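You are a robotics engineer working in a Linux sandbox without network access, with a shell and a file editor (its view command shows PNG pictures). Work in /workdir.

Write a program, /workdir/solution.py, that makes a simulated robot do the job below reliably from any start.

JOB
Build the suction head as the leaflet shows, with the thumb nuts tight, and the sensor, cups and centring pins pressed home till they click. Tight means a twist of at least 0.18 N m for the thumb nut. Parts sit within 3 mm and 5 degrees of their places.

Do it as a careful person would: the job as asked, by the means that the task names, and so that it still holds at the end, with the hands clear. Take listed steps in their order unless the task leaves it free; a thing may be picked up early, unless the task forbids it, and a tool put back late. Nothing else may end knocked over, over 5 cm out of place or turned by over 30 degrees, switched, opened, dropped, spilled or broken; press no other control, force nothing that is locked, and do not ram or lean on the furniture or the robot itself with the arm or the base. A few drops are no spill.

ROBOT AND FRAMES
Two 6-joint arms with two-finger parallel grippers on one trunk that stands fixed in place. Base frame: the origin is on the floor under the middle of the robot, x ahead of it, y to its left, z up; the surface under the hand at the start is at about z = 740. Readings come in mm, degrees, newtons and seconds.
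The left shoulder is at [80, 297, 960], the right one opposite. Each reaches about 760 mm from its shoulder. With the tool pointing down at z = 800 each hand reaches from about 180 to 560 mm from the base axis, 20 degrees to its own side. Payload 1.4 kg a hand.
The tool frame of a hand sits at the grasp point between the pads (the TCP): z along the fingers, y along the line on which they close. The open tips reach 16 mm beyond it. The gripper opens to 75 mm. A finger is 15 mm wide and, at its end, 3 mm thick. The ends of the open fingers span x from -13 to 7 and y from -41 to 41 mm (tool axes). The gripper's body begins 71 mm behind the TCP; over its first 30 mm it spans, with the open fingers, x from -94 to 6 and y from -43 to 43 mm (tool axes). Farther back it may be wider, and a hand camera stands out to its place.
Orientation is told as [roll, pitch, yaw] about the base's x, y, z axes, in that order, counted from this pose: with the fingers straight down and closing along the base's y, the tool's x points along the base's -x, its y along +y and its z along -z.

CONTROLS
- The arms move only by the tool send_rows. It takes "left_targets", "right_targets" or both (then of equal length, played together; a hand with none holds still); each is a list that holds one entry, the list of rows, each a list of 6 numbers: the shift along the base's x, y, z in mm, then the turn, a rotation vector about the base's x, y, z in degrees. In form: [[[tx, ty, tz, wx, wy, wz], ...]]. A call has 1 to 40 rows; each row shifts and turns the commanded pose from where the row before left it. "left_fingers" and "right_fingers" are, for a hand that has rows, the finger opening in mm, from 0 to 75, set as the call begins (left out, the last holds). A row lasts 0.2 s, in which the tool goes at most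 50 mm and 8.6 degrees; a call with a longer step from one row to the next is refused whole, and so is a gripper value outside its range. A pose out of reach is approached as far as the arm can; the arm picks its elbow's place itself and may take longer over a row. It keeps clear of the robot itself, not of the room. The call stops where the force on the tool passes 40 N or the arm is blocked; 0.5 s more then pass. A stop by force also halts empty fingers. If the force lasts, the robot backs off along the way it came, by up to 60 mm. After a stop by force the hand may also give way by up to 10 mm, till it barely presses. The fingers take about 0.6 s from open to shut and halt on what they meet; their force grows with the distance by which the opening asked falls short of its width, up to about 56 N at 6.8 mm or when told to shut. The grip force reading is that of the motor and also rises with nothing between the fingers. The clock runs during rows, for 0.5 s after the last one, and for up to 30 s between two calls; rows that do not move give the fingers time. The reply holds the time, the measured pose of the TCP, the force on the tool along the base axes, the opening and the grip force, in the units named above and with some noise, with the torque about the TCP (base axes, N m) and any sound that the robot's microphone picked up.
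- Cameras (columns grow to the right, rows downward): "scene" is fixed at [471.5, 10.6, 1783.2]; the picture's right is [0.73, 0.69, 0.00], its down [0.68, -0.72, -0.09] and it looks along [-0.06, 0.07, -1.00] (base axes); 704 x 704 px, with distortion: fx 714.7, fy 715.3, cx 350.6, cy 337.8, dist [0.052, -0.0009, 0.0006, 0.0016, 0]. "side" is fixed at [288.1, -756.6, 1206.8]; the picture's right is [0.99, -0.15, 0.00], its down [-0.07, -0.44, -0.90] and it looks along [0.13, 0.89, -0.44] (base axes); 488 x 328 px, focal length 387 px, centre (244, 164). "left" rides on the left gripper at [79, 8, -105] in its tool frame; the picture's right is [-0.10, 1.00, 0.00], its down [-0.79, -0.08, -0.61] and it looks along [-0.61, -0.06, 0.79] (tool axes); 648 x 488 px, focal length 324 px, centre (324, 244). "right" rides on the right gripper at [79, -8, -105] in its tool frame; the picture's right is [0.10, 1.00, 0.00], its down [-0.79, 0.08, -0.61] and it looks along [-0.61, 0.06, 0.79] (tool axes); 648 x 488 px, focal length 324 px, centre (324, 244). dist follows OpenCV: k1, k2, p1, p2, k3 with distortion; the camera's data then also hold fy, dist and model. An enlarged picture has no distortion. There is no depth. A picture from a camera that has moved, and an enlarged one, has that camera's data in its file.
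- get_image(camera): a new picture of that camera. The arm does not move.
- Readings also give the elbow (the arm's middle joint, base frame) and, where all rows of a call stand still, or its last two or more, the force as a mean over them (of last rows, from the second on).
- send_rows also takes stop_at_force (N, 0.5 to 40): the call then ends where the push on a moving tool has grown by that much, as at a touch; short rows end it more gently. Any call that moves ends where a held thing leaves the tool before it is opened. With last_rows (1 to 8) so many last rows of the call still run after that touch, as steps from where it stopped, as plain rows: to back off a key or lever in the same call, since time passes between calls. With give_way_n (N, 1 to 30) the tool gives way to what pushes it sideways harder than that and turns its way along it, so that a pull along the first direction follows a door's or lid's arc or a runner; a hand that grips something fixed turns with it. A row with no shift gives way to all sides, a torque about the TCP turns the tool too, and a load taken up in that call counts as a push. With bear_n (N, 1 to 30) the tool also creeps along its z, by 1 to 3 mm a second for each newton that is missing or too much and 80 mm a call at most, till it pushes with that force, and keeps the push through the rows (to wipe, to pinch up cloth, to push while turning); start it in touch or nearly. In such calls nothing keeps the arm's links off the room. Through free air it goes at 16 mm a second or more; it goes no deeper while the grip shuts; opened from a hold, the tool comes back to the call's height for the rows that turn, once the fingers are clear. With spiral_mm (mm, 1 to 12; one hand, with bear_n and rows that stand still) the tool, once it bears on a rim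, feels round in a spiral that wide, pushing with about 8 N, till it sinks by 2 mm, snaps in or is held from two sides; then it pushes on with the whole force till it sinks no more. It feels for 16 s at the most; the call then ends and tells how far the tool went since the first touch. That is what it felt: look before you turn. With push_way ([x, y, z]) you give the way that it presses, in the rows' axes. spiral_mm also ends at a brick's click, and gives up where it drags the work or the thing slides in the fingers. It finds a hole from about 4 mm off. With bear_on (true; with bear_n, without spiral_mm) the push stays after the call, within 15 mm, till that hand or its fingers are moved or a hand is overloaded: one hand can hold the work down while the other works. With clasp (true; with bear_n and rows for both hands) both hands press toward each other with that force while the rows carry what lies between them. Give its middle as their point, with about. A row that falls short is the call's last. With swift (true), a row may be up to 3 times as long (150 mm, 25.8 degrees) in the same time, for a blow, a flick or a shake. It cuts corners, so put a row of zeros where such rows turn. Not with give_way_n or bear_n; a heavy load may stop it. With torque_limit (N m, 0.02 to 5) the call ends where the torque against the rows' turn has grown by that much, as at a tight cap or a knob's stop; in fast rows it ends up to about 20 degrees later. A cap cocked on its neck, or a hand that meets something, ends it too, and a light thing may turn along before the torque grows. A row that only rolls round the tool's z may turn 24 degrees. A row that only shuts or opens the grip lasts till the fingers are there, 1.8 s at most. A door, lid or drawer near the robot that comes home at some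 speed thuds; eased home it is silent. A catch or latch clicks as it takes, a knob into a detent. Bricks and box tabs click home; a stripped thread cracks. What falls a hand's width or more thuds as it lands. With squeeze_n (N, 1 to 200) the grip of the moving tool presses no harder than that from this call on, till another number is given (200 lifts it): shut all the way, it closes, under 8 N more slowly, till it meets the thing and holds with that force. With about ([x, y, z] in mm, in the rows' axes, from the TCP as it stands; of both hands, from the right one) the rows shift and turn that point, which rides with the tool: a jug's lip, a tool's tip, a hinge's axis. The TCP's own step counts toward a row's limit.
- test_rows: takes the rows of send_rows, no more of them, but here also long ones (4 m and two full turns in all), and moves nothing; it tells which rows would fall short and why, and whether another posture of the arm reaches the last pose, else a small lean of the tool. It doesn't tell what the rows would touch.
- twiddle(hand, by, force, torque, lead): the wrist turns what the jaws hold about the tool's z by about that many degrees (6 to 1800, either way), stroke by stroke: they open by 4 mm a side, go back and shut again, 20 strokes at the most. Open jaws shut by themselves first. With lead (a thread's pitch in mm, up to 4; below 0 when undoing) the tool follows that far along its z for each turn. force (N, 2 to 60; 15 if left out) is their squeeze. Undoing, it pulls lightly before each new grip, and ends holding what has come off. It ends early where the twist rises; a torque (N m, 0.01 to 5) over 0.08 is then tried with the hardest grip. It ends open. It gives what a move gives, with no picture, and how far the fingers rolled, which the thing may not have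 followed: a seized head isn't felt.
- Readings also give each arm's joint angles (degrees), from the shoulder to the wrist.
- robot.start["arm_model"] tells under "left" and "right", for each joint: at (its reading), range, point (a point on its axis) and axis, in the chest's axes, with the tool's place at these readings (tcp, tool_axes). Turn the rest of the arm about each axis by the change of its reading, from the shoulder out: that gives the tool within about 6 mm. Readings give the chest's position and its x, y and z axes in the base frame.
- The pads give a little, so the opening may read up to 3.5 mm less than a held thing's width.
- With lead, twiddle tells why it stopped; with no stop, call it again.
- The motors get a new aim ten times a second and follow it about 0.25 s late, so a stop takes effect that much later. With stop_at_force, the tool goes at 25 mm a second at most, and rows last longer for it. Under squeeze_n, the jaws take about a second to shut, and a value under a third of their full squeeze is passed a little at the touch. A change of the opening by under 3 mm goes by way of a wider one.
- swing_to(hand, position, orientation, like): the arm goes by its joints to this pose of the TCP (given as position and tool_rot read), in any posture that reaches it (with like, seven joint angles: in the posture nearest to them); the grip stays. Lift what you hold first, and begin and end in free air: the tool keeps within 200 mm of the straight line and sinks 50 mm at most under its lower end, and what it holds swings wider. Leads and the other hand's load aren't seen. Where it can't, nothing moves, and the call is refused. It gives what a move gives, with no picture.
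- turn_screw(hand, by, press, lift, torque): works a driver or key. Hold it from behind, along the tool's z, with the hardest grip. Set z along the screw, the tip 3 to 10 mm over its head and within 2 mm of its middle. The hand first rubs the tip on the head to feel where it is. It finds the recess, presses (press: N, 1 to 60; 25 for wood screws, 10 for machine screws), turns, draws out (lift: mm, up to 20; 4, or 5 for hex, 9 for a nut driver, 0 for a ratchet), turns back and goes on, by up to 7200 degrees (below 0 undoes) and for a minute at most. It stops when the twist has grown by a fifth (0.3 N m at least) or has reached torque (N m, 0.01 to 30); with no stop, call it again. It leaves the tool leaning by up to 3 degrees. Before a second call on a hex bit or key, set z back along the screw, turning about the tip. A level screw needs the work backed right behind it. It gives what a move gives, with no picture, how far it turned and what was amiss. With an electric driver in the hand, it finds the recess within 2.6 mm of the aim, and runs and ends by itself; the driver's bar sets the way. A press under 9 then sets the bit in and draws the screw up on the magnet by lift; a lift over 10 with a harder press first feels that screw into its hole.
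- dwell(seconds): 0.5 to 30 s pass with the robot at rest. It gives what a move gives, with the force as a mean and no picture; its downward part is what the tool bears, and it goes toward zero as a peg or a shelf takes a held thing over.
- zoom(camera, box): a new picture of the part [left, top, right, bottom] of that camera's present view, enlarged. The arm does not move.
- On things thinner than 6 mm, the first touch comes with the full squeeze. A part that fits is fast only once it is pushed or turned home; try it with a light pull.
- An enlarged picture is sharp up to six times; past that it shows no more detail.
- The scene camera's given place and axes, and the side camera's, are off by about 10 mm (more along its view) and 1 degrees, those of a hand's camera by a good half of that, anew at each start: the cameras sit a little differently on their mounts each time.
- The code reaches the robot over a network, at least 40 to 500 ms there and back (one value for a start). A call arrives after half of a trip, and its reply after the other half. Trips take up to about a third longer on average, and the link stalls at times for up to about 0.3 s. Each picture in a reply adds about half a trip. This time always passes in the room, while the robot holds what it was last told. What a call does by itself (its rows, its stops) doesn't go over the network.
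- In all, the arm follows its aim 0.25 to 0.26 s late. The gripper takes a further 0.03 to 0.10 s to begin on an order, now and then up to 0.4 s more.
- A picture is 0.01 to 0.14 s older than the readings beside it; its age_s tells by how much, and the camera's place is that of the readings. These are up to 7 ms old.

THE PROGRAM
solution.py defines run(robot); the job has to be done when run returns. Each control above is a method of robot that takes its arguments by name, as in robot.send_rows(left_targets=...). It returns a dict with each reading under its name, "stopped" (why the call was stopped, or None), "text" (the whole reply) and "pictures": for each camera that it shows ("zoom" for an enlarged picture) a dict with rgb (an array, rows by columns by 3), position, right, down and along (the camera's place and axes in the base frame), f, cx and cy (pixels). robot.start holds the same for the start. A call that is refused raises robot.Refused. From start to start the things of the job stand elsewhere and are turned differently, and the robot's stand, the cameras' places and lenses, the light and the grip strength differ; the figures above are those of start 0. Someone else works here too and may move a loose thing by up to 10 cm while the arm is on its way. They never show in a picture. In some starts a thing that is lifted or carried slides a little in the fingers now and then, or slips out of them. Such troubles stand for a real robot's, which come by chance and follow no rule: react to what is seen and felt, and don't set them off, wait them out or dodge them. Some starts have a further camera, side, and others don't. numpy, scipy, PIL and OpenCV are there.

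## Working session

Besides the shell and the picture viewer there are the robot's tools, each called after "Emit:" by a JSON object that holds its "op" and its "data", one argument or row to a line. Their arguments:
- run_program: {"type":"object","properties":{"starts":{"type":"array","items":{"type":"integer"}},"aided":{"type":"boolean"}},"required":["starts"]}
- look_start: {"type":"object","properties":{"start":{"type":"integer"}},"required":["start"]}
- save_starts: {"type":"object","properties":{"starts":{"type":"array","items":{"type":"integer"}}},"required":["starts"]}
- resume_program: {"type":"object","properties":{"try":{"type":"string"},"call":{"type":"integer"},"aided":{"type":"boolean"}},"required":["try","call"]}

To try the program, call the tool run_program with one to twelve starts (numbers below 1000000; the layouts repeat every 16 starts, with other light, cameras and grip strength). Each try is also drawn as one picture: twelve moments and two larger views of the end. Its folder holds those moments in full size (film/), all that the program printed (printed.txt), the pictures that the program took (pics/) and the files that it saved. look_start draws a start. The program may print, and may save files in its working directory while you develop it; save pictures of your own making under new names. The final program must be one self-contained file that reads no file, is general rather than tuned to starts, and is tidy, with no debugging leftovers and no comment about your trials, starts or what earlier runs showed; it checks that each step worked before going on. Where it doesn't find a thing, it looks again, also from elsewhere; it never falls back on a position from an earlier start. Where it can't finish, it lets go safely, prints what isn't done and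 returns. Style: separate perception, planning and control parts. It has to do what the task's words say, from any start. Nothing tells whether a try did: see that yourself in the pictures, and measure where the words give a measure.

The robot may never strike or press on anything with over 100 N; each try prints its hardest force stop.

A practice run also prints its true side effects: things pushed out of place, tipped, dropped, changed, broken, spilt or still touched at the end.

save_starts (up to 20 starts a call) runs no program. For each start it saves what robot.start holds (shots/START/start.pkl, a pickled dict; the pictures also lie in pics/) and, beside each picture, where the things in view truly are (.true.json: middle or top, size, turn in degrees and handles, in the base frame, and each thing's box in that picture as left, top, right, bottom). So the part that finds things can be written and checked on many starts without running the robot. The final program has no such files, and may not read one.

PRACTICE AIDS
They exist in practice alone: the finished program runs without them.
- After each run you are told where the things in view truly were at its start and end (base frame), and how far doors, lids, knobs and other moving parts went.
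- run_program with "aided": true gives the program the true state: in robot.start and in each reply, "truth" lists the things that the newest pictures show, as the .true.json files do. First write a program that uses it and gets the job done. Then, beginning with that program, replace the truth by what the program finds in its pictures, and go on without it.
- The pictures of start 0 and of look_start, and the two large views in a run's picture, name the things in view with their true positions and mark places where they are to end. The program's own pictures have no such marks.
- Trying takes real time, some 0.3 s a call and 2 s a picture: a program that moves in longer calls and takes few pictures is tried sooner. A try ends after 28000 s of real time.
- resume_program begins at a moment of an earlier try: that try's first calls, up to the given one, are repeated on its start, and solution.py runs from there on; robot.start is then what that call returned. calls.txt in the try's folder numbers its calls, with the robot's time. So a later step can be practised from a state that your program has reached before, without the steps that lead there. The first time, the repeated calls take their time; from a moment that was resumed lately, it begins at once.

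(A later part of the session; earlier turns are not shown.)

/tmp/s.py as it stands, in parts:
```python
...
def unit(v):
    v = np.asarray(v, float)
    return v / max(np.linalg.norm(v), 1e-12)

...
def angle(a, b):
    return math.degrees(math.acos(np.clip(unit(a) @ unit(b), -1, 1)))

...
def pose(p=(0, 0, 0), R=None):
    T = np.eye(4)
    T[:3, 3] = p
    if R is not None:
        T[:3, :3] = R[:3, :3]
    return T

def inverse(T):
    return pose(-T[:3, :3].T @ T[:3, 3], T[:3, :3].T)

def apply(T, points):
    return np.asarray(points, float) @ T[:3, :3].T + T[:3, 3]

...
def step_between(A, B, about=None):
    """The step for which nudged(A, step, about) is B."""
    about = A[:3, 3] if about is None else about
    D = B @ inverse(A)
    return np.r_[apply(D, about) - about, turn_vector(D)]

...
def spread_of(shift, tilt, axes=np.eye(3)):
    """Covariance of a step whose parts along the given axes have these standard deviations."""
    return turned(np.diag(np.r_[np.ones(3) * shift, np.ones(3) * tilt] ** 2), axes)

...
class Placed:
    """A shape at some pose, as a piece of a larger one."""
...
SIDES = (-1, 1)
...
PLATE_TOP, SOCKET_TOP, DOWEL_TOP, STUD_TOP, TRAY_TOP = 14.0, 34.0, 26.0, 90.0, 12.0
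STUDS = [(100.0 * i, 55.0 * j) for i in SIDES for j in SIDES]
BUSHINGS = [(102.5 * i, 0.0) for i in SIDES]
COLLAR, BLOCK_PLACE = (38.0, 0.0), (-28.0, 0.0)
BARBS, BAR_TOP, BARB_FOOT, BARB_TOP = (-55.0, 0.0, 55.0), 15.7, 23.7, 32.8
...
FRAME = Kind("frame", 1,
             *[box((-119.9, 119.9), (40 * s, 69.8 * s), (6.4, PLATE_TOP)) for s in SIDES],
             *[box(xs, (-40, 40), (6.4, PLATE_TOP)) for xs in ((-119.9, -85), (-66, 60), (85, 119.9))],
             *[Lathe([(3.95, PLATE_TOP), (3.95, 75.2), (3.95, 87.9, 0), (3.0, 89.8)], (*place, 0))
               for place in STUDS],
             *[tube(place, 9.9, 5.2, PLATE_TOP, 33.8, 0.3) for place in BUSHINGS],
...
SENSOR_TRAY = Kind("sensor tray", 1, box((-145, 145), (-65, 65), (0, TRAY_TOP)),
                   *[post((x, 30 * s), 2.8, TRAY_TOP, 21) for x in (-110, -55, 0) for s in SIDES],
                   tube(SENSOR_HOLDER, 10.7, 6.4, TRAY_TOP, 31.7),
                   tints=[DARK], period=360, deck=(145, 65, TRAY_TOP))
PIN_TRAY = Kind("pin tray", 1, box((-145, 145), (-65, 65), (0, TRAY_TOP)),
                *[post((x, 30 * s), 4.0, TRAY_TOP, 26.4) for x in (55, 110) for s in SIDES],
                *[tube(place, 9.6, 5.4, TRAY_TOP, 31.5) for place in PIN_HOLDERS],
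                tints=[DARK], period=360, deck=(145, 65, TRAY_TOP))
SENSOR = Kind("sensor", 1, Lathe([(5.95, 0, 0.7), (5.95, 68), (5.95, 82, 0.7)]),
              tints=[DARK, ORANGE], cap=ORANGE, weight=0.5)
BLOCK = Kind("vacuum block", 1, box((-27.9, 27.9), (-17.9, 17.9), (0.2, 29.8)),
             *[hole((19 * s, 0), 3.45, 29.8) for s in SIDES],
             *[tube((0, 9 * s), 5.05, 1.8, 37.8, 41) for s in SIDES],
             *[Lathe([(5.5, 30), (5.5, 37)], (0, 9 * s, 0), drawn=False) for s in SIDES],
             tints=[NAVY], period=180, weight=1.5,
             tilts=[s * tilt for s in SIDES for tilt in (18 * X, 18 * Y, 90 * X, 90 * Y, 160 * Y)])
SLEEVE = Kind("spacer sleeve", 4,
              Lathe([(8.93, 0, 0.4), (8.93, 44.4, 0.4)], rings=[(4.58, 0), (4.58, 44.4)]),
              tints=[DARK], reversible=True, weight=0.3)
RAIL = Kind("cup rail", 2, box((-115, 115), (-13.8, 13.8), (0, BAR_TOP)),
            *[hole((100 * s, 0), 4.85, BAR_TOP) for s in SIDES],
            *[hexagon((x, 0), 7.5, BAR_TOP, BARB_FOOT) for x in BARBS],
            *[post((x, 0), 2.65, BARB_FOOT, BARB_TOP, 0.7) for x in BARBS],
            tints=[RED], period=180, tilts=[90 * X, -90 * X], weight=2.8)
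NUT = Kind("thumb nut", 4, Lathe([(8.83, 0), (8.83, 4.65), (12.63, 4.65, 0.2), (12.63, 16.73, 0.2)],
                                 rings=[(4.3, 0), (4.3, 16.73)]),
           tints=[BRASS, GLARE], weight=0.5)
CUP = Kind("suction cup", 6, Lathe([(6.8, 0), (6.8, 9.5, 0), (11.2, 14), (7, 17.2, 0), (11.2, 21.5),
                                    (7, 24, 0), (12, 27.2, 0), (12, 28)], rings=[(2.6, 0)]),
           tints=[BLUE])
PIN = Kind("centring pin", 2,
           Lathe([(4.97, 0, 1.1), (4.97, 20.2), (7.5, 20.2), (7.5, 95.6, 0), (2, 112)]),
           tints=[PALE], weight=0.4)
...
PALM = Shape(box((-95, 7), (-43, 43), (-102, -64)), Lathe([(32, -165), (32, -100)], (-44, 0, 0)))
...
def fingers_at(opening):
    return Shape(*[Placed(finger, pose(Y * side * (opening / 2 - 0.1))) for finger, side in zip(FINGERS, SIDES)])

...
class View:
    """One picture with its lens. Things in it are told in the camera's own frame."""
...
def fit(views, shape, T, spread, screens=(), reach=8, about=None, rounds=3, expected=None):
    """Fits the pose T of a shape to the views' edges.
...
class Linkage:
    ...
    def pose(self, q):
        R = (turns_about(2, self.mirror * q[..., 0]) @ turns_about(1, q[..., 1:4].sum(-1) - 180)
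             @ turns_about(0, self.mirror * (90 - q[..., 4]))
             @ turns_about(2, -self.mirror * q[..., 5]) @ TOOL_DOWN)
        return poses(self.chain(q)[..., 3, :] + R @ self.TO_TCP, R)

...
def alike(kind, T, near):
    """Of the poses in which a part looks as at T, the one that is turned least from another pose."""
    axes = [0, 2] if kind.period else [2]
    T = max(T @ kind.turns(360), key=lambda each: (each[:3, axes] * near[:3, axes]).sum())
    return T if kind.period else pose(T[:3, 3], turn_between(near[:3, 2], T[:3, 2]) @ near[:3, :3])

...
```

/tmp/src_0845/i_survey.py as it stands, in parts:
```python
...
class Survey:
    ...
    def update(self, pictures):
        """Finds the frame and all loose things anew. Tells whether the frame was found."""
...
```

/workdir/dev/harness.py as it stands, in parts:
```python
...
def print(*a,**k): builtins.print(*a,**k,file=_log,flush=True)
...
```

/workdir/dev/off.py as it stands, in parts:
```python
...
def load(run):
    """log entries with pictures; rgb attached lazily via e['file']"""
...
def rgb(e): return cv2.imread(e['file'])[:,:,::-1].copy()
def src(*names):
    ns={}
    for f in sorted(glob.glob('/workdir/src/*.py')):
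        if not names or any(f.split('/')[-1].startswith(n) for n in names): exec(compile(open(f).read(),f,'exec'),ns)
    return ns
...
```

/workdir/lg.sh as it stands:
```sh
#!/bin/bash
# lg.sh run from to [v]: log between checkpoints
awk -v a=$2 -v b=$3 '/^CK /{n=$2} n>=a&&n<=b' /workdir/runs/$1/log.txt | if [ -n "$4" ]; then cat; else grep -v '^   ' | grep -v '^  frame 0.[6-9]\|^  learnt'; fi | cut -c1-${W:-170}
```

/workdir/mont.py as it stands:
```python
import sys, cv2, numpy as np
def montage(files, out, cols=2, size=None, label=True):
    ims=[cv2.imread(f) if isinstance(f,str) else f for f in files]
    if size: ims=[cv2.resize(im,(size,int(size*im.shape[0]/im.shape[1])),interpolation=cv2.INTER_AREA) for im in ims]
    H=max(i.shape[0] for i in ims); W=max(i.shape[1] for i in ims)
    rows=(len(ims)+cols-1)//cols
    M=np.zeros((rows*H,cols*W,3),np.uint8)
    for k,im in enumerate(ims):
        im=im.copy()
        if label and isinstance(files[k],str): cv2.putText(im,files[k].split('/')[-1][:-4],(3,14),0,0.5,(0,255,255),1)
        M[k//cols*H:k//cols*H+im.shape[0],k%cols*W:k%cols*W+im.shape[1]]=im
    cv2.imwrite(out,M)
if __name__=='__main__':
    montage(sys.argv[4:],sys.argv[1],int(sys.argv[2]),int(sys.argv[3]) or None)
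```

```bash
cd /workdir && grep -n 'TROUBLE\|^SEAT\|^ROUTE\|^ LEG\|SURVEY' runs/020_start82/log.txt | head -48 | cut -c1-170; ls runs/020_start82 | grep -v '^ck' | tr '\n' ' ' | cut -c1-1500
```

```text
5:SURVEY 13 23 [470.5  19.5 740. ] [(1.08, 'cup rail'), (1.1, 'sensor tray')]
27:ROUTE sensor [ 544.2 -296.3  749.7] [38.  0. 14.] right 0.0 71.6
38: LEG seat 0.0 87.1
84:SEAT sensor 0.6 True snap 138
86:ROUTE vacuum block [ 593.1 -291.3  751.5] [-28.   0.  14.] right 1.3 137.7
97: LEG seat 0.2 154.0
124:SEAT vacuum block 0.3 True  187
126:ROUTE spacer sleeve [578.3 147.6 739.4] [-100.   55.   14.] left 0.5 187.2
137: LEG seat 0.2 209.1
180:SEAT spacer sleeve 0.9 True  251
182:ROUTE spacer sleeve [582.9 321.7 739.9] [100. -55.  14.] left 0.3 250.6
192: LEG seat 0.2 263.9
228:SEAT spacer sleeve 0.6 True  304
230:ROUTE spacer sleeve [268.9 183.4 739.9] [100.  55.  14.] right 0.3 303.5
243: LEG seat 0.2 329.6
295:SEAT spacer sleeve 0.9 True  390
297:ROUTE spacer sleeve [373.7 344.1 740.1] [-100.  -55.   14.] left 0.2 389.6
308: LEG seat 0.2 408.9
337:SEAT spacer sleeve 0.6 True  437
339:ROUTE cup rail [586.1 -21.8 739.8] [ 0. 55. 59.] right 0.7 437.3
351: LEG seat 0.0 459.5
389:SEAT cup rail 1.0 True  502
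391:ROUTE cup rail [289.3 -44.4 739.4] [  0. -55.  59.] right 0.3 501.6
400:TROUBLE 258 Lost('the part has left the fingers')
404:SURVEY 270 22 [470.5  20.2 740. ] [(1.11, 'pin tray'), (1.14, 'suction cup')]
408:TROUBLE 276 Astray('no cup rail can be taken')
412:SURVEY 286 23 [470.5  20.2 740. ] [(1.0, 'cup rail'), (1.12, 'pin tray')]
413:TROUBLE 286 Astray('no cup rail can be taken')
416:SURVEY 295 23 [470.5  20.2 740. ] [(0.82, 'cup rail'), (1.13, 'pin tray')]
417:TROUBLE 295 Astray('no cup rail can be taken')
420:SURVEY 304 23 [470.5  20.2 740. ] [(1.02, 'cup rail'), (1.12, 'pin tray')]
421:TROUBLE 304 Astray('no cup rail can be taken')
424:SURVEY 313 23 [470.5  20.2 740. ] [(0.8, 'cup rail'), (1.13, 'pin tray')]
425:TROUBLE 313 Astray('no cup rail can be taken')
428:SURVEY 322 23 [470.5  20.2 740. ] [(0.81, 'cup rail'), (1.13, 'pin tray')]
429:TROUBLE 322 Astray('no cup rail can be taken')
432:SURVEY 331 23 [470.5  20.2 740. ] [(0.8, 'cup rail'), (1.11, 'pin tray')]
433:TROUBLE 331 Astray('no cup rail can be taken')
436:SURVEY 340 23 [470.5  20.2 740. ] [(0.79, 'cup rail'), (1.13, 'pin tray')]
437:TROUBLE 340 Astray('no cup rail can be taken')
440:SURVEY 349 23 [470.5  20.2 740. ] [(0.84, 'cup rail'), (1.12, 'pin tray')]
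441:TROUBLE 349 Astray('no cup rail can be taken')
444:SURVEY 358 23 [470.5  20.2 740. ] [(0.88, 'cup rail'), (1.12, 'pin tray')]
445:TROUBLE 358 Astray('no cup rail can be taken')
448:SURVEY 367 23 [470.5  20.2 740. ] [(0.81, 'cup rail'), (1.12, 'pin tray')]
449:TROUBLE 367 Astray('no cup rail can be taken')
452:SURVEY 376 23 [470.5  20.2 740. ] [(0.83, 'cup rail'), (1.12, 'pin tray')]
453:TROUBLE 376 Astray('no cup rail can be taken')
calls.txt film film.png log.pkl log.txt o0013survey.jpg o0015cal.jpg o0017cal.jpg o0019cal.jpg o0022cal.jpg o0024cal.jpg o0026cal.jpg o0029find.jpg o0036seat.jpg o0039seat.jpg o0048seat.jpg o0053seat.jpg o0066done.jpg o0069find.jpg o0076seat.jpg o0079seat.jpg o0085seat.jpg o0091done.jpg o0095find.jpg o0101seat.jpg o0104seat.jpg o0124done.jpg o0127find.jpg o0133seat.jpg o0136seat.jpg o0153done.jpg o0157find.jpg o0165seat.jpg o0168seat.jpg o0175seat.jpg o0180seat.jpg o0197done.jpg o0201find.jpg o0207seat.jpg o0210seat.jpg o0223done.jpg o0226find.jpg o0232seat.jpg o0234seat.jpg o0242seat.jpg o0252done.jpg o0254find.jpg o0270survey.jpg o0286survey.jpg o0295survey.jpg o0304survey.jpg o0313survey.jpg o0322survey.jpg o0331survey.jpg o0340survey.jpg o0349survey.jpg o0358survey.jpg o0367survey.jpg o0376survey.jpg o0385survey.jpg o0394survey.jpg o0403survey.jpg o0412survey.jpg o0421survey.jpg o0430survey.jpg o0439survey.jpg o0448survey.jpg o0457survey.jpg o0466survey.jpg o0475survey.jpg o0484survey.jpg o0493survey.jpg o0502survey.jpg o0511survey.jpg o0520survey.jpg o0529survey.jpg pics printed.txt solution.py 
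```

```bash
cd /workdir && grep -n 'TROUBLE\|^SEAT\|^ROUTE\|^ LEG\|SURVEY' runs/020_start86/log.txt | head -40 | cut -c1-170; ls runs/020_start86 | grep -v '^ck' | tr '\n' ' ' | cut -c1-900
```

```text
5:SURVEY 13 23 [497.9  -0.1 740. ] [(1.0, 'spacer sleeve'), (1.05, 'pin tray')]
27:ROUTE vacuum block [ 675.5 -236.1  739.8] [-28.   0.  14.] right 2.2 66.8
39: LEG seat 0.0 80.4
67:SEAT vacuum block 0.3 True  108
69:ROUTE sensor [ 570.4 -339.7  751. ] [38.  0. 14.] right 0.1 107.9
80: LEG seat 0.0 122.5
106:SEAT sensor 0.4 True snap 143
108:ROUTE spacer sleeve [612.1 142.8 739.9] [100. -55.  14.] left 0.6 143.3
119: LEG seat 0.2 162.0
169:SEAT spacer sleeve 0.7 True  210
171:ROUTE spacer sleeve [627.5 271.9 752.1] [-100.   55.   14.] left 0.4 209.9
175:TROUBLE 122 Astray('the spacer sleeve is not where it was')
179:SURVEY 132 23 [498.2   0.8 740. ] [(0.91, 'spacer sleeve'), (1.07, 'pin tray')]
180:ROUTE spacer sleeve [627.8 275.2 752.2] [-100.   55.   14.] left 0.6 221.4
184:TROUBLE 135 Astray('the spacer sleeve is not where it was')
188:SURVEY 145 23 [498.2   0.8 740. ] [(0.95, 'spacer sleeve'), (1.04, 'pin tray')]
189:ROUTE spacer sleeve [628.3 273.3 752. ] [-100.   55.   14.] left 0.6 253.0
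193:TROUBLE 148 Astray('the spacer sleeve is not where it was')
197:SURVEY 158 23 [498.2   0.8 740. ] [(1.0, 'spacer sleeve'), (1.06, 'pin tray')]
198:ROUTE spacer sleeve [627.8 273.3 752.1] [-100.  -55.   14.] left 1.7 285.0
202:TROUBLE 161 Astray('the spacer sleeve is not where it was')
206:SURVEY 171 23 [498.2   0.8 740. ] [(1.0, 'spacer sleeve'), (1.06, 'pin tray')]
207:ROUTE spacer sleeve [628.  272.8 752.1] [-100.  -55.   14.] left 1.2 318.0
211:TROUBLE 174 Astray('the spacer sleeve is not where it was')
215:SURVEY 184 23 [498.2   0.8 740. ] [(0.89, 'spacer sleeve'), (1.05, 'pin tray')]
216:ROUTE spacer sleeve [627.9 275.4 752.1] [-100.  -55.   14.] left 1.3 350.4
225:TROUBLE 191 Astray('the fingers did not get the spacer sleeve')
229:SURVEY 201 23 [498.2   0.7 740. ] [(0.95, 'spacer sleeve'), (1.05, 'pin tray')]
230:ROUTE spacer sleeve [628.4 273.5 752. ] [-100.  -55.   14.] left 1.7 387.4
240:TROUBLE 210 Astray('the fingers did not get the spacer sleeve')
244:SURVEY 220 23 [498.2   0.7 740. ] [(1.03, 'pin tray'), (1.06, 'spacer sleeve')]
245:ROUTE spacer sleeve [629.  276.6 751.9] [-100.  -55.   14.] left 1.8 428.4
249:TROUBLE 223 Astray('the spacer sleeve is not where it was')
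253:SURVEY 233 23 [498.2   0.7 740. ] [(1.03, 'pin tray'), (1.05, 'spacer sleeve')]
254:ROUTE spacer sleeve [628.5 276.5 751.9] [-100.  -55.   14.] left 1.9 458.1
258:TROUBLE 236 Astray('the spacer sleeve is not where it was')
262:SURVEY 246 23 [498.2   0.7 740. ] [(1.02, 'spacer sleeve'), (1.03, 'pin tray')]
263:ROUTE spacer sleeve [628.6 276.5 751.9] [-100.   55.   14.] left 2.1 486.7
277:TROUBLE 256 Astray('the fingers did not get the spacer sleeve')
281:SURVEY 266 23 [498.2   0.7 740. ] [(1.02, 'spacer sleeve'), (1.06, 'pin tray')]
calls.txt film film.png log.pkl log.txt o0013survey.jpg o0015cal.jpg o0017cal.jpg o0019cal.jpg o0022cal.jpg o0024cal.jpg o0026cal.jpg o0029find.jpg o0037seat.jpg o0040seat.jpg o0047seat.jpg o0053done.jpg o0056find.jpg o0063seat.jpg o0066seat.jpg o0077done.jpg o0081find.jpg o0087seat.jpg o0090seat.jpg o0101seat.jpg o0106seat.jpg o0119done.jpg o0122find.jpg o0132survey.jpg o0135find.jpg o0145survey.jpg o0148find.jpg o0158survey.jpg o0161find.jpg o0171survey.jpg o0174find.jpg o0184survey.jpg o0187find.jpg o0201survey.jpg o0204find.jpg o0220survey.jpg o0223find.jpg o0233survey.jpg o0236find.jpg o0246survey.jpg o0249find.jpg o0252find.jpg o0266survey.jpg o0269find.jpg o0279survey.jpg o0282find.jpg o0292survey.jpg o0295find.jpg o0305survey.jpg o0308find.jpg o0323survey.jpg o0326find.jpg o0341survey.jpg o0344find.jpg o0354survey.jpg o0357find.jpg o0367survey.jpg o0370find.jpg o0380survey.jpg o0
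```

```bash
cd /workdir && sed -n 391,412p runs/020_start82/log.txt | cut -c1-200; cd runs; python3 ../mont.py /tmp/m.png 3 520 020_start82/o0254find.jpg 020_start82/o0270survey.jpg 020_start82/o0286survey.jpg 020_start86/o0013survey.jpg 020_start86/o0122find.jpg 020_start86/o0187find.jpg
```

```text
ROUTE cup rail [289.3 -44.4 739.4] [  0. -55.  59.] right 0.3 501.6
   go [ 12.   2. -31.   7.   9.  15.] [ 14. -74.  40. -31.  29.  28.] [0.7 1.6 1.2]
  find cup rail 0.83 220 [(0.75, 1), (0.75, 0), (0.75, 1), (0.75, 1), (0.75, 0), (0.76, 1), (0.39, 5)] was 1 off [-2.  -1.6  0.6]
  learnt [ 0.3  0.4  0.1  0.  -0.  -0. ] rest 756.6 756.4
  pic 254 find
  take right 0.3 [-1.6 -1.   0.8 -0.4  0.1  0. ] slant 0 open 27.0
   go [ 23. -17.  38. -24.   6.  18.] [ 13.  81.  44. -32.  28.  13.] [-1.9  0.  -0.3]
  grip 12.2 [-1.8 -0.1 -0.2  0.  -0.   0. ] [-0.5  0.3  0.   0.   0.1  0. ]
  #258 swing_to t=514.7 stopped (right hand): the held thing left the tool; the commanded pose is now the measured one
TROUBLE 258 Lost('the part has left the fingers')
CK 260
   go [ 17. -26.  -4.  -0.   1.   7.] [-24. -74. -69.  52.  27.  28.] [0.8 0.1 1.2]
  scene frame 0.8
SURVEY 270 22 [470.5  20.2 740. ] [(1.11, 'pin tray'), (1.14, 'suction cup')]
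   go [ -5.  74.  11. -11.  18. -44.] [ 21.  86.  54. -51.  38. -31.] [-1.1  0.7 -3.1]
   go [ 15.  68. -32.  55.   2.   9.] [ 22.  86. -43. -51. -28. -31.] [-1.3 -1.1 -2.8]
   go [ -2.  75. -54.  50.   4.   2.] [ 22.  80. -39.  17. -28. -32.] [-0.1  0.3 -2.9]
TROUBLE 276 Astray('no cup rail can be taken')
CK 276
   go [ 21.  24. -28.   4.  33.  31.] [-19. -91.  54.  17. -29.  33.] [0.5 1.  0.2]
  scene frame 0.8
SURVEY 286 23 [470.5  20.2 740. ] [(1.0, 'cup rail'), (1.12, 'pin tray')]
```

View /tmp/m.png

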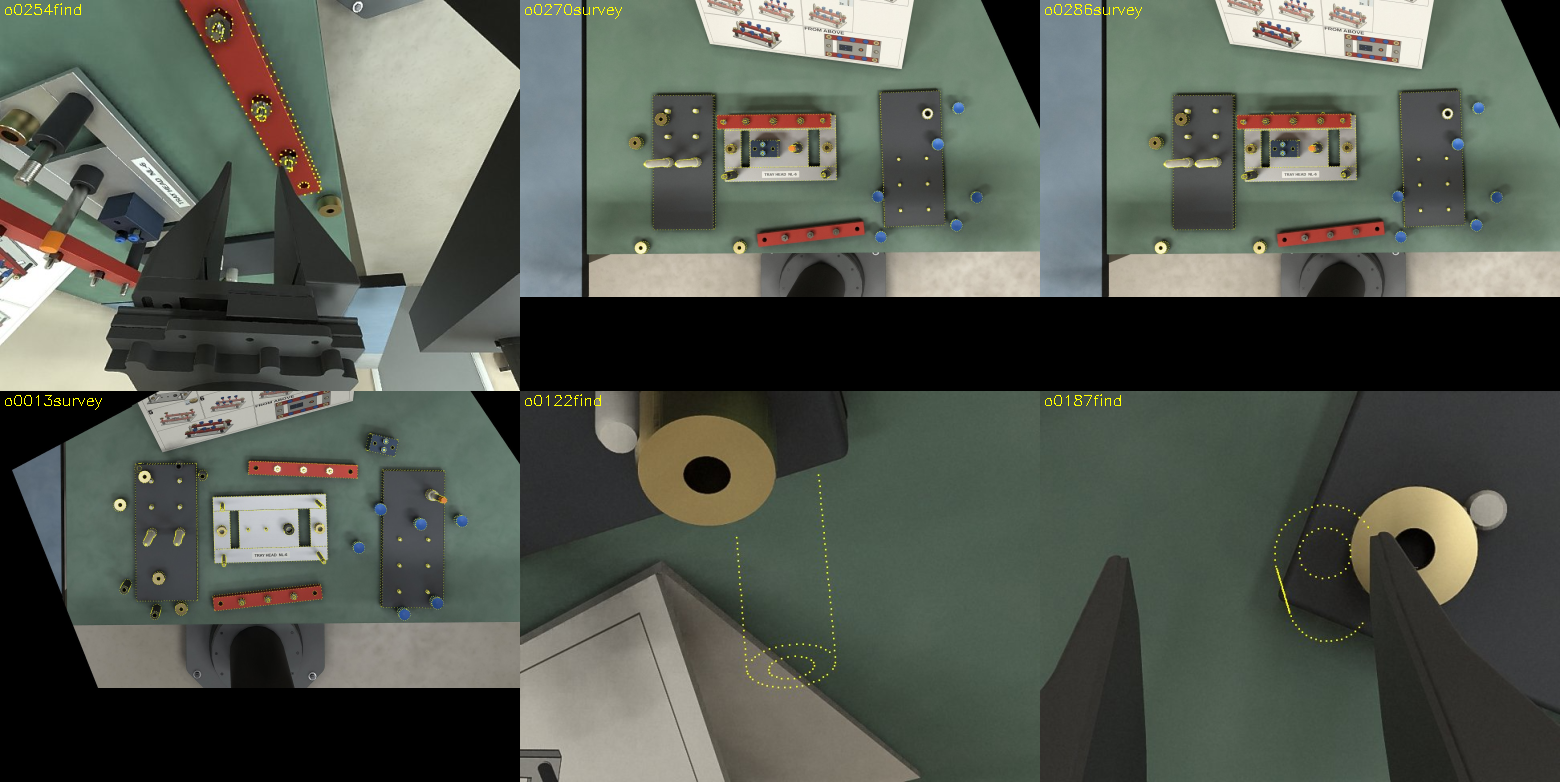

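```bash
cd /workdir && grep -n 'find spacer\|  grip' runs/020_start86/log.txt | head -16 | cut -c1-200; python3 - <<'E'
import cv2
a=cv2.imread('runs/020_start86/o0013survey.jpg'); b=cv2.imread('runs/020_start86/o0132survey.jpg')
import numpy as np
c=np.hstack([cv2.resize(x[180:420,400:780],None,fx=2,fy=2,interpolation=cv2.INTER_CUBIC) for x in (a,b)])
cv2.imwrite('/tmp/m.png',c)
E
grep -n 'TROUBLE\|^SEAT suction\|^SEAT cent\|trouble at' runs/020_start88/log.txt | head -20 | cut -c1-150;  grep -n 'TROUBLE\|^SEAT suction\|^SEAT cent\|trouble at' runs/020_start87/log.txt | head -20 | cut -c1-150
```

```text
35:  grip 56.2 [ 0.7  0.7 -0.7  0.1 -0.2  0.2] [-2.2 -0.   2.  -0.1  0.4 -0. ]
77:  grip 10.6 [-0.4 -0.6 -0.4 -0.3  0.1 -0.1] [-0.2  0.6 -0.8  0.4  0.1  0.2]
111:  find spacer sleeve 0.87 256 [(0.94, 0), (0.9, 0), (0.93, 0), (0.75, 5), (-0.06, 137), (0.42, 150), (0.31, 134)] was 0 off [ 1.3 -5.1  2.3]
116:  grip 16.7 [ 0.9 -0.2  1.5  0.2 -0.2  0.1] [ 1.  -0.6  0.2 -0.1 -0.4 -0.4]
173:  find spacer sleeve 0.29 161 [(-1.03, 1), (-1.0, 1), (-0.82, 51), (-0.89, 52), (-0.92, 55), (-0.02, 53), (0.02, 55)] was 4 off [ 14.3 -16.2 -13.6]
182:  find spacer sleeve 0.01 89 [(-0.28, 0), (-0.28, 0), (-1.11, 110), (-0.15, 75), (-0.15, 69), (-1.1, 86), (-1.05, 61)] was 0 off [  2.2  -1.  -18.4]
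191:  find spacer sleeve 0.28 257 [(0.1, 0), (0.12, 2), (-0.06, 58), (-0.74, 61), (0.02, 52), (0.02, 54), (0.01, 54)] was 2 off [-12.1  12.3  -0.3]
200:  find spacer sleeve 0.24 215 [(0.06, 1), (0.03, 1), (-0.69, 37), (-0.69, 38), (-0.69, 37), (-0.67, 37), (-0.71, 39)] was 3 off [ 15.7 -32.8 -11.9]
209:  find spacer sleeve 0.72 121 [(-0.59, 0), (-0.69, 0), (-0.75, 21), (-0.69, 14), (-0.78, 17), (-0.56, 1), (-0.69, 0)] was 3 off [-14.7  -6.5  -0.8]
218:  find spacer sleeve 0.46 183 [(-0.77, 1), (-0.89, 0), (-0.84, 1), (-0.88, 1), (-0.71, 1), (0.12, 0), (0.18, 16)] was 1 off [-4.  -3.6  2.3]
224:  grip 0.0 [-0.3 -0.  -0.5  0.2  0.3  0.2] [-0.1 -0.1 -0.  -0.   0.   0. ]
232:  find spacer sleeve 0.55 164 [(0.01, 1), (0.02, 1), (-0.21, 60), (0.18, 62), (0.2, 62), (-0.28, 68), (-0.32, 68)] was 2 off [  6.4  -5.4 -14.5]
239:  grip 0.0 [ 4.3 -1.1  8.4 -0.3 -1.1 -0. ] [-3.6  1.7 -1.8  0.5  1.2  0.4]
247:  find spacer sleeve 0.53 219 [(-1.04, 0), (-0.99, 1), (-0.88, 34), (-0.86, 31), (-1.0, 33), (-0.84, 32), (-0.89, 27)] was 1 off [-16.8  -8.2   0.7]
256:  find spacer sleeve 0.19 218 [(-0.04, 1), (0.02, 1), (-0.79, 39), (-0.76, 38), (-0.76, 40), (-0.76, 39), (-0.81, 40)] was 2 off [ -1.1 -16.7   1.1]
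265:  find spacer sleeve 0.45 187 [(0.02, 0), (0.02, 0), (0.02, 47), (-0.85, 54), (0.02, 49), (0.09, 48), (-0.9, 30)] was 1 off [  8.6 -34.  -11.1]
981:SEAT suction cup 0.9 True snap 1688
1113:  trouble at the seat Trouble('the suction cup does not go onto its seat')
1114:TROUBLE 824 Trouble('the suction cup does not go onto its seat')
1183:SEAT suction cup 2.1 True snappop 1898
1249:SEAT suction cup 1.0 True snap 1976
1296:SEAT suction cup 1.2 True snap 2023
1446:  trouble at the seat Trouble('the suction cup does not go onto its seat')
1447:TROUBLE 1036 Trouble('the suction cup does not go onto its seat')
1579:  trouble at the seat Trouble('a pose is out of reach')
1580:TROUBLE 1129 Trouble('a pose is out of reach')
1738:TROUBLE 1241 Astray('the suction cup is not on its seat')
1803:SEAT suction cup 1.1 True snappop 2638
1805:TROUBLE 1286 Astray('no suction cup can be taken')
1810:TROUBLE 1295 Astray('no suction cup can be taken')
1814:TROUBLE 1303 Astray('no suction cup can be taken')
1818:TROUBLE 1311 Astray('no suction cup can be taken')
1822:TROUBLE 1319 Astray('no suction cup can be taken')
1826:TROUBLE 1327 Astray('no suction cup can be taken')
1830:TROUBLE 1335 Astray('no suction cup can be taken')
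1834:TROUBLE 1343 Astray('no suction cup can be taken')
316:TROUBLE 205 Astray('the cup rail is not where it was')
1091:  trouble at the seat Trouble('the suction cup does not go onto its seat')
1092:TROUBLE 895 Trouble('the suction cup does not go onto its seat')
1123:SEAT suction cup 0.7 True snap 2086
1179:SEAT suction cup 1.2 True snap 2147
1237:SEAT suction cup 1.7 True snap 2218
1395:  trouble at the seat Trouble('the suction cup does not go onto its seat')
1396:TROUBLE 1098 Trouble('the suction cup does not go onto its seat')
1524:  trouble at the seat Trouble('the suction cup does not go onto its seat')
1525:TROUBLE 1184 Trouble('the suction cup does not go onto its seat')
1557:SEAT suction cup 0.9 True snap 2628
1639:SEAT suction cup 2.0 True snap 2728
1698:SEAT suction cup 2.0 True snap 2796
1826:  trouble at the seat Trouble('the centring pin does not go onto its seat')
1827:TROUBLE 1376 Trouble('the centring pin does not go onto its seat')
1879:SEAT centring pin 1.0 True snap 3045
1937:SEAT centring pin 1.1 True snap 3116
```

View /tmp/m.png

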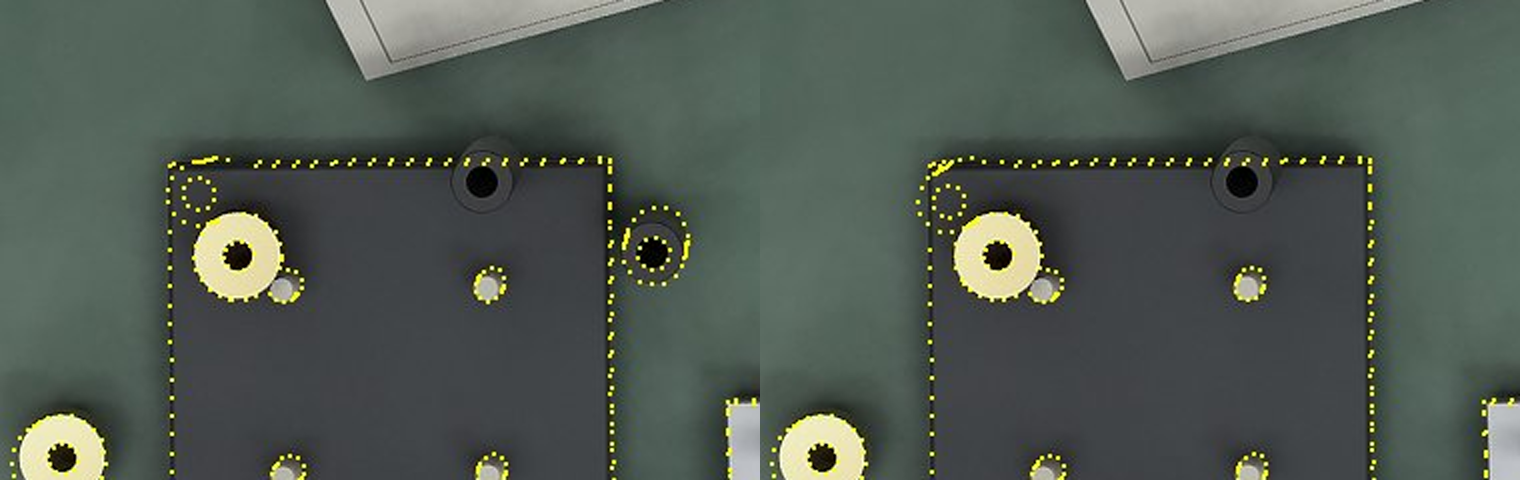

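```bash
cd /workdir && python3 - <<'E'
import re,glob,collections
import numpy as np
D=collections.defaultdict(list)
for f in sorted(glob.glob('runs/020_*/log.txt')):
    L=open(f).read().split('\n'); s=f[14:16]
    for i,l in enumerate(L):
        m=re.match(r'  find ([a-z ]+) ([\d.]+) (\d+) (\[.*\]) was (\d+)',l)
        if m:
            tr=eval(m[4].replace('np.float64','')); best=max(tr)
            nxt=next((x for x in L[i+1:] if x.startswith(('TROUBLE',' LEG','  find'))),'')
            ok='ok' if nxt.startswith(' LEG') else 'again' if nxt.startswith('  find') else nxt[12:50]
            if s=='86' and ok!='ok': continue
            D[m[1]].append((round(best[0],2),float(m[2]),best[1],s,ok))
for k,v in D.items():
    v.sort(); print(k,len(v),'median',v[len(v)//2][:2]); print('   ',[x for j,x in enumerate(v) if j<4 or x[4] not in('ok','again')])
E
for s in 80 81 83 84 85 89; do echo == $s; grep 'TROUBLE' runs/020_start$s/log.txt | cut -d' ' -f3- | sort | uniq -c | cut -c1-120; done
```

```text
vacuum block 12 median (0.94, 0.85)
    [(0.64, 0.77, 3, '89', 'ok'), (0.68, 0.78, 15, '87', 'ok'), (0.72, 0.82, 23, '80', 'ok'), (0.76, 0.78, 16, '83', 'ok'), (0.82, 0.78, 16, '83', "stray('the fingers did not get the vac")]
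sensor 11 median (0.99, 0.83)
    [(0.66, 0.42, 1, '81', "stray('the sensor is not where it was'"), (0.92, 0.74, 1, '81', 'ok'), (0.94, 0.75, 1, '85', 'ok'), (0.94, 0.77, 1, '88', 'ok')]
spacer sleeve 40 median (0.89, 0.85)
    [(0.39, 0.55, 86, '84', "stray('the fingers did not get the spa"), (0.42, 0.51, 2, '81', "Astray('the fingers did not get the sp"), (0.63, 0.89, 88, '87', 'ok'), (0.68, 0.77, 1, '84', 'ok')]
cup rail 19 median (0.71, 0.81)
    [(-0.03, 0.16, 85, '87', "Astray('the cup rail is not where it w"), (0.62, 0.74, 5, '84', 'ok'), (0.62, 0.82, 6, '89', 'ok'), (0.68, 0.77, 0, '83', 'ok'), (0.76, 0.83, 1, '82', "Lost('the part has left the fingers')")]
thumb nut 31 median (1.07, 0.81)
    [(-0.25, 0.11, 0, '80', "Astray('the thumb nut is not where it "), (0.48, 0.72, 25, '87', 'ok'), (0.82, 0.75, 21, '85', 'ok'), (0.84, 0.79, 0, '81', 'ok')]
suction cup 37 median (0.87, 0.7)
    [(0.39, 0.49, 1, '88', 'ok'), (0.66, 0.66, 2, '83', 'ok'), (0.68, 0.71, 1, '87', 'ok'), (0.72, 0.75, 1, '88', 'ok')]
centring pin 10 median (0.64, 0.83)
    [(0.51, 0.76, 0, '87', 'ok'), (0.54, 0.79, 2, '85', 'ok'), (0.57, 0.81, 2, '81', 'ok'), (0.62, 0.84, 0, '83', 'ok')]
== 80
      1 Astray('the thumb nut is not where it was')
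     27 Trouble('the thumb nut does not go down')
== 81
      1 Astray('the fingers did not get the spacer sleeve')
      1 Astray('the sensor is not where it was')
      1 Blocked('stopped in row 8 (right hand): the held thing left the tool; the commanded pose is now the measured o
== 83
      1 Astray('the fingers did not get the vacuum block')
      4 Trouble('the vacuum block does not go onto its seat')
== 84
      1 Astray('the fingers did not get the spacer sleeve')
      4 Trouble('the suction cup does not go onto its seat')
== 85
      1 Trouble('the spacer sleeve sits askew')
== 89
```

```bash
cd /workdir && ./lg.sh 020_start88 730 824 | head -75 | cut -c1-150; grep '^CK' runs/020_start88/log.txt | tr '\n' ' ' | cut -c1-700
```

```text
CK 740
ROUTE suction cup [ 252.2 -215.4  740.4] [-55.    0.   23.7] left 0.1 1687.7
  find suction cup 0.78 435 [(0.99, 0), (0.97, 0), (0.07, 53), (0.04, 60), (0.08, 57), (-0.04, 58), (0.06, 53)] was 2 off [-2.2  3.1  2.3]
  pic 743 find
  take left 0.1 [-1.8  3.   1.2  0.6 -0.4 -2.1] slant 0 open 38.0
  grip 22.4 [0.9 0.9 0.8 0.1 0.  0.1] [-0.4  0.  -0.4 -0.1 -0.  -0.2]
CK 746
 LEG seat 0.0 1700.6
  sight cup rail 0.79 361 [ 0.1 -0.1  0.  -0.1  0.  -0. ] along -0.3 sd [0.1 0.2 0.2 0.1 0.2 0.1]
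  sight suction cup 0.78 392 [-0.1  0.3  1.  -0.6 -1.   0.3] along 0.9 sd [0.4 0.1 0.7 1.1 0.3 2. ]
  pic 749 seat
  misses [[2.2, -1.28, 25.81]] tilt 1.8
  sight cup rail 0.78 519 [-0.1  0.   0.  -0.  -0.  -0.1] along -0.3 sd [0.1 0.2 0.2 0.1 0.1 0.1]
  sight suction cup 0.79 391 [-0.1  0.   0.1  0.  -0.1 -0. ] along 0.2 sd [0.3 0.1 0.5 1.1 0.2 2. ]
  pic 752 seat
  misses [[-0.12, 0.67, 13.78]] tilt 0.3
  dipped 0.5 [[0.27, -0.7, 0.55]]
  pushed [[1.41, -0.53, 0.96]]
  wiggled [[0.6, -1.05, -0.28]]
  sight cup rail 0.78 512 [-0.1 -0.   0.  -0.1 -0.  -0.1] along -0.4 sd [0.1 0.3 0.2 0.1 0.1 0.1]
  sight suction cup 0.81 390 [ 0.1 -0.  -0.1  0.   0.1 -0. ] along -0.1 sd [0.4 0.1 0.6 1.2 0.3 2.2]
  pic 758 seat
  misses [[1.64, -0.65, 10.24]] tilt 0.7
  sight cup rail 0.77 516 [ 0.1  0.   0.1 -0.1 -0.  -0. ] along -0.4 sd [0.1 0.3 0.2 0.1 0.1 0.1]
  sight suction cup 0.77 386 [ 0.2  0.  -0.3  0.1 -0.2 -0. ] along -1.3 sd [0.2 0.1 0.4 1.2 0.2 2.2]
  pic 763 seat
  misses [[-0.15, 0.68, 14.0]] tilt 0.2
  dipped 0.77 [[-0.86, 0.36, -1.06]]
  pushed [[-0.62, -0.55, -1.61]]
  wiggled [[-1.35, 1.46, -8.18]]
  sight cup rail 0.85 452 [ 0.   0.   0.  -0.2 -0.  -0.1] along -0.2 sd [0.1 0.3 0.2 0.1 0.1 0.2]
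  sight suction cup 0.82 393 [ 1.   0.1 -1.4 -0.   1.   0. ] along -2.8 sd [0.4 0.1 0.6 1.3 0.3 2.3]
  pic 773 seat
  misses [[-2.5, 1.75, 2.64]] tilt 1.4
  sight cup rail 0.78 507 [ 0.   0.   0.  -0.1 -0.  -0. ] along -0.3 sd [0.1 0.3 0.2 0.1 0.1 0.2]
  sight suction cup 0.81 394 [-0.  -0.  -0.1  0.1 -0.5 -0. ] along -0.1 sd [0.3 0.1 0.4 1.3 0.2 2.3]
  pic 778 seat
  misses [[-0.02, 0.65, 14.21]] tilt 0.5
  dipped 0.71 [[-1.51, 1.33, -0.97]]
  pushed [[-2.28, 0.66, -1.88]]
  #783 send_rows t=1765.7 heard: snap
  wiggled [[-2.87, 1.48, -8.75]]
  sight cup rail 0.86 441 [ 0.1  0.   0.  -0.1  0.  -0.1] along -0.3 sd [0.1 0.3 0.2 0.1 0.1 0.2]
  sight suction cup 0.8 397 [ 0.3  0.  -0.4  0.1  0.1 -0. ] along -0.8 sd [0.4 0.1 0.6 1.4 0.2 2.5]
  pic 785 seat
  misses [[-2.6, 1.79, 1.86]] tilt 0.9
  #787 send_rows t=1771.1 heard: pop
  sight cup rail 0.78 502 [-0. -0.  0. -0.  0. -0.] along -0.3 sd [0.1 0.3 0.2 0.1 0.1 0.2]
  sight suction cup 0.79 387 [-0.2 -0.   0.1  0.  -0.6 -0. ] along 0.4 sd [0.3 0.1 0.4 1.4 0.2 2.5]
  pic 790 seat
  misses [[0.32, -0.64, 14.94]] tilt 0.6
  dipped 0.31 [[1.54, -0.69, -0.0]]
  pushed [[2.46, -2.72, 0.73]]
  wiggled [[4.54, -3.91, -4.17]]
  sight cup rail 0.79 509 [ 0.  -0.   0.  -0.1  0.  -0. ] along -0.3 sd [0.1 0.3 0.2 0.1 0.1 0.1]
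  sight suction cup 0.81 380 [ 0.4  0.  -0.4  0.   0.6 -0. ] along -0.8 sd [0.4 0.1 0.6 1.5 0.3 2.7]
  pic 796 seat
  misses [[4.43, -3.93, 6.2]] tilt 0.3
  sight cup rail 0.77 501 [ 0. -0.  0.  0.  0.  0.] along -0.3 sd [0.1 0.3 0.2 0.1 0.1 0.1]
  sight suction cup 0.74 391 [-0.2 -0.   0.4 -0.9  0.2 -1.7] along 1.4 sd [0.3 0.1 0.4 1.3 0.2 2.3]
  pic 801 seat
  misses [[1.99, -1.42, 14.93]] tilt 0.1
  dipped 0.4 [[1.4, -0.15, 1.34]]
  pushed [[2.15, -1.23, 1.85]]
  wiggled [[2.37, -0.32, 0.59]]
  sight cup rail 0.79 501 [-0. -0.  0. -0.  0. -0.] along -0.1 sd [0.1 0.3 0.2 0.1 0.1 0.1]
  sight suction cup 0.79 382 [-0.9 -0.1  1.2  0.1 -0.5  0.1] along 2.5 sd [0.4 0.1 0.6 1.4 0.3 2.5]
  pic 810 seat
  misses [[3.66, -1.71, 10.82]] tilt 1.2
  sight cup rail 0.8 483 [-0.1  0.   0.  -0.  -0.  -0. ] along -0.2 sd [0.1 0.3 0.2 0.1 0.1 0.2]
  sight suction cup 0.81 382 [-0.  -0.  -0.1  0.  -0.4 -0. ] along -0.4 sd [0.2 0.1 0.4 1.4 0.2 2.5]
  pic 815 seat
  misses [[-3.13, 1.71, 13.14]] tilt 0.1
  dipped 0.5 [[-1.05, -1.0, -0.24]]
  pushed [[-0.58, -1.29, -0.59]]
CK 2 CK 31 CK 48 CK 54 CK 70 CK 77 CK 112 CK 119 CK 153 CK 160 CK 208 CK 215 CK 244 CK 250 CK 267 CK 273 CK 295 CK 297 CK 304 CK 307 CK 323 CK 395 CK 404 CK 421 CK 510 CK 519 CK 539 CK 612 CK 619 CK 634 CK 706 CK 713 CK 740 CK 746 CK 824 CK 866 CK 874 CK 910 CK 916 CK 938 CK 945 CK 948 CK 1036 CK 1129 CK 1241 CK 1256 CK 1286 CK 1286 CK 1295 CK 1303 CK 1311 CK 1319 CK 1327 CK 1335 CK 1343 CK 1351 CK 1359 CK 1367 CK 1375 CK 1383 CK 1391 CK 1399 CK 1407 CK 1415 CK 1423 CK 1431 CK 1439 CK 1447 CK 1455 CK 1463 CK 1471 CK 1479 CK 1487 CK 1495 CK 1503 CK 1511 
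```

```bash
cd /workdir && cat > dev/t_bias.py <<'E'
from off import *
import collections,re
np.set_printoptions(suppress=True,linewidth=200,precision=2)
G=src(); globals().update({k:v for k,v in G.items() if k[0]!='_' and k!='load'})
KINDS={k.name:k for k in (FRAME,SENSOR_TRAY,PIN_TRAY,SENSOR,BLOCK,SLEEVE,RAIL,NUT,CUP,PIN)}
def homes(name):
    rf=PLATE_TOP+45
    return {'sensor':[(*COLLAR,14)],'vacuum block':[(*BLOCK_PLACE,14)],'spacer sleeve':[(*p,14) for p in STUDS],'cup rail':[(0,55*s,rf) for s in SIDES],
     'thumb nut':[(*p,rf+BAR_TOP) for p in STUDS],'suction cup':[(x,55*s,rf+BARB_FOOT) for x in BARBS for s in SIDES],'centring pin':[(*p,14) for p in BUSHINGS]}[name]
cases=[]
for s in range(80,90):
    L,P=load('020_start%d'%s); last={}
    for i,e in enumerate(P):
        n=e.get('note')
        if not n or n['tag']!='done': continue
        name,T,_=n['things'][n['which']]; F=n['things'][0][1]; loc=inverse(F)@T
        h=min(homes(name),key=lambda p:np.linalg.norm(loc[:3,3]-p)); home=alike(KINDS[name],pose(h),loc)
        if np.linalg.norm(apply(loc,KINDS[name].shape.middle)-apply(home,KINDS[name].shape.middle))>(2.2 if name=='thumb nut' else 4): continue
        last[name,h]=(s,name,F@home,n,[P[i-1],e] if e['name']=='zoom' else [e])
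    cases+=last.values()
pickle.dump(cases,open('/tmp/done_cases.pkl','wb'))
R=collections.defaultdict(list)
for s,name,home,n,es in cases:
    views=[View(dict(e['pic'],rgb=rgb(e))) for e in es]; B=inverse(n['camera']); kind=KINDS[name]
    screens=[Placed(KINDS[k].shape,B@T) for j,(k,T,c) in enumerate(n['things']) if j!=n['which']]+[Placed(sh,B@T) for T,o in n['hands'] for sh in (fingers_at(o),PALM)]
    T=B@home; about=apply(T,kind.shape.middle)
    f=fit(views,kind.shape,B@n['things'][n['which']][1],spread_of(8,2),screens,6,about,expected=T)
    d=step_between(T,f.T,about); ray=unit(about); al=d[:3]@ray
    R[name].append((s,100*al/np.linalg.norm(about),np.linalg.norm(about),angle(ray,-T[:3,2]*np.sign(home[2,2])),f.support,(n['camera'][:3,:3]@(d[:3]-al*ray))[2]))
for k,v in R.items():
    v=np.array(v); print(k,len(v),'along%% %.2f +- %.2f'%(v[:,1].mean(),v[:,1].std()),'dist %.0f'%v[:,2].mean(),'across z %.2f +- %.2f'%(v[:,5].mean(),v[:,5].std()))
    print('    ',[(int(s),v[v[:,0]==s,1].mean().round(1).item()) for s in np.unique(v[:,0])])
    if k=='suction cup': print(v[np.argsort(v[:,3])][:,[0,1,3,4,5]].round(1).tolist())
E
cd dev && time python3 t_bias.py
```

```text
vacuum block 10 along% 0.09 +- 0.29 dist 156 across z 0.14 +- 0.20
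     [(80, 0.4), (81, -0.3), (82, 0.3), (83, 0.3), (84, -0.0), (85, 0.4), (86, 0.4), (87, -0.2), (88, -0.3), (89, -0.2)]
sensor 10 along% -0.01 +- 1.23 dist 163 across z 0.28 +- 0.56
     [(80, 0.8), (81, -3.1), (82, -0.4), (83, 2.1), (84, -0.4), (85, 0.2), (86, 0.1), (87, 0.5), (88, -0.2), (89, 0.3)]
spacer sleeve 37 along% 0.12 +- 2.14 dist 168 across z 0.36 +- 0.53
     [(80, 2.7), (81, -0.3), (82, -0.4), (83, -0.5), (84, -1.1), (85, 1.8), (86, -0.3), (87, -1.0), (88, -0.5), (89, 0.4)]
cup rail 17 along% -0.01 +- 0.83 dist 167 across z 0.14 +- 0.63
     [(80, -0.1), (81, -0.6), (82, -0.1), (83, 0.3), (84, 0.9), (85, -0.2), (87, -0.1), (88, -0.2), (89, 0.0)]
thumb nut 29 along% -0.42 +- 1.44 dist 165 across z 0.10 +- 0.26
     [(80, -2.5), (81, -0.4), (83, -0.2), (84, -0.5), (85, 0.2), (87, -0.5), (88, -0.3), (89, -0.7)]
suction cup 36 along% -0.92 +- 1.60 dist 166 across z 0.27 +- 0.45
     [(81, -1.4), (83, -0.3), (84, -1.5), (85, -0.6), (87, -1.9), (88, -0.3), (89, -0.9)]
[[87.0, -2.1, 19.4, 0.0, 0.0], [88.0, 0.2, 24.6, 0.0, -0.4], [83.0, 1.6, 28.6, 0.0, 0.7], [83.0, -2.9, 28.6, 0.1, 0.6], [84.0, -1.5, 29.0, 0.2, 0.3], [83.0, -0.9, 29.8, 0.2, 0.3], [87.0, -0.7, 36.3, 0.1, 0.0], [87.0, -0.6, 37.9, 0.1, -0.0], [81.0, -1.7, 38.3, 0.2, -0.0], [81.0, 1.0, 38.8, 0.1, -0.0], [85.0, -0.3, 39.3, 0.1, 0.2], [83.0, -0.7, 39.6, 0.1, 0.1], [85.0, -1.4, 40.7, 0.1, -0.1], [83.0, -0.7, 41.4, 0.2, 0.3], [88.0, -2.0, 42.8, 0.0, 0.3], [88.0, 0.2, 45.2, 0.0, -0.3], [88.0, -0.8, 45.5, 0.0, 1.3], [89.0, -1.9, 46.2, 0.2, 0.5], [89.0, 0.4, 46.4, 0.2, -0.3], [85.0, 1.4, 46.4, 0.1, -0.0], [85.0, -3.2, 46.8, 0.1, 0.8], [87.0, -0.6, 47.6, 0.2, 0.1], [89.0, -1.0, 48.4, 0.1, 0.5], [89.0, 0.5, 48.8, 0.2, 0.9], [83.0, 1.8, 49.8, 0.1, 0.7], [88.0, 1.1, 50.9, 0.1, 1.6], [85.0, 1.9, 51.0, 0.1, 0.5],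 [81.0, -3.2, 52.0, 0.2, 0.0], [81.0, -2.2, 61.1, 0.2, -0.0], [87.0, -2.1, 62.0, 0.1, 0.8], [89.0, -3.8, 62.0, 0.1, 0.1], [87.0, -4.9, 62.2, 0.1, 0.3], [81.0, -1.1, 62.3, 0.2, 0.2], [85.0, -2.2, 63.6, 0.1, 0.5], [89.0, 0.5, 63.8, 0.2, -0.1], [81.0, -1.0, 95.0, 0.1, -0.6]]
centring pin 10 along% 1.50 +- 2.51 dist 175 across z 0.55 +- 0.87
     [(81, 0.1), (83, -0.4), (85, 2.0), (87, 3.5), (89, 2.4)]
real	0m21.495s
user	0m20.643s
sys	0m0.810s
```

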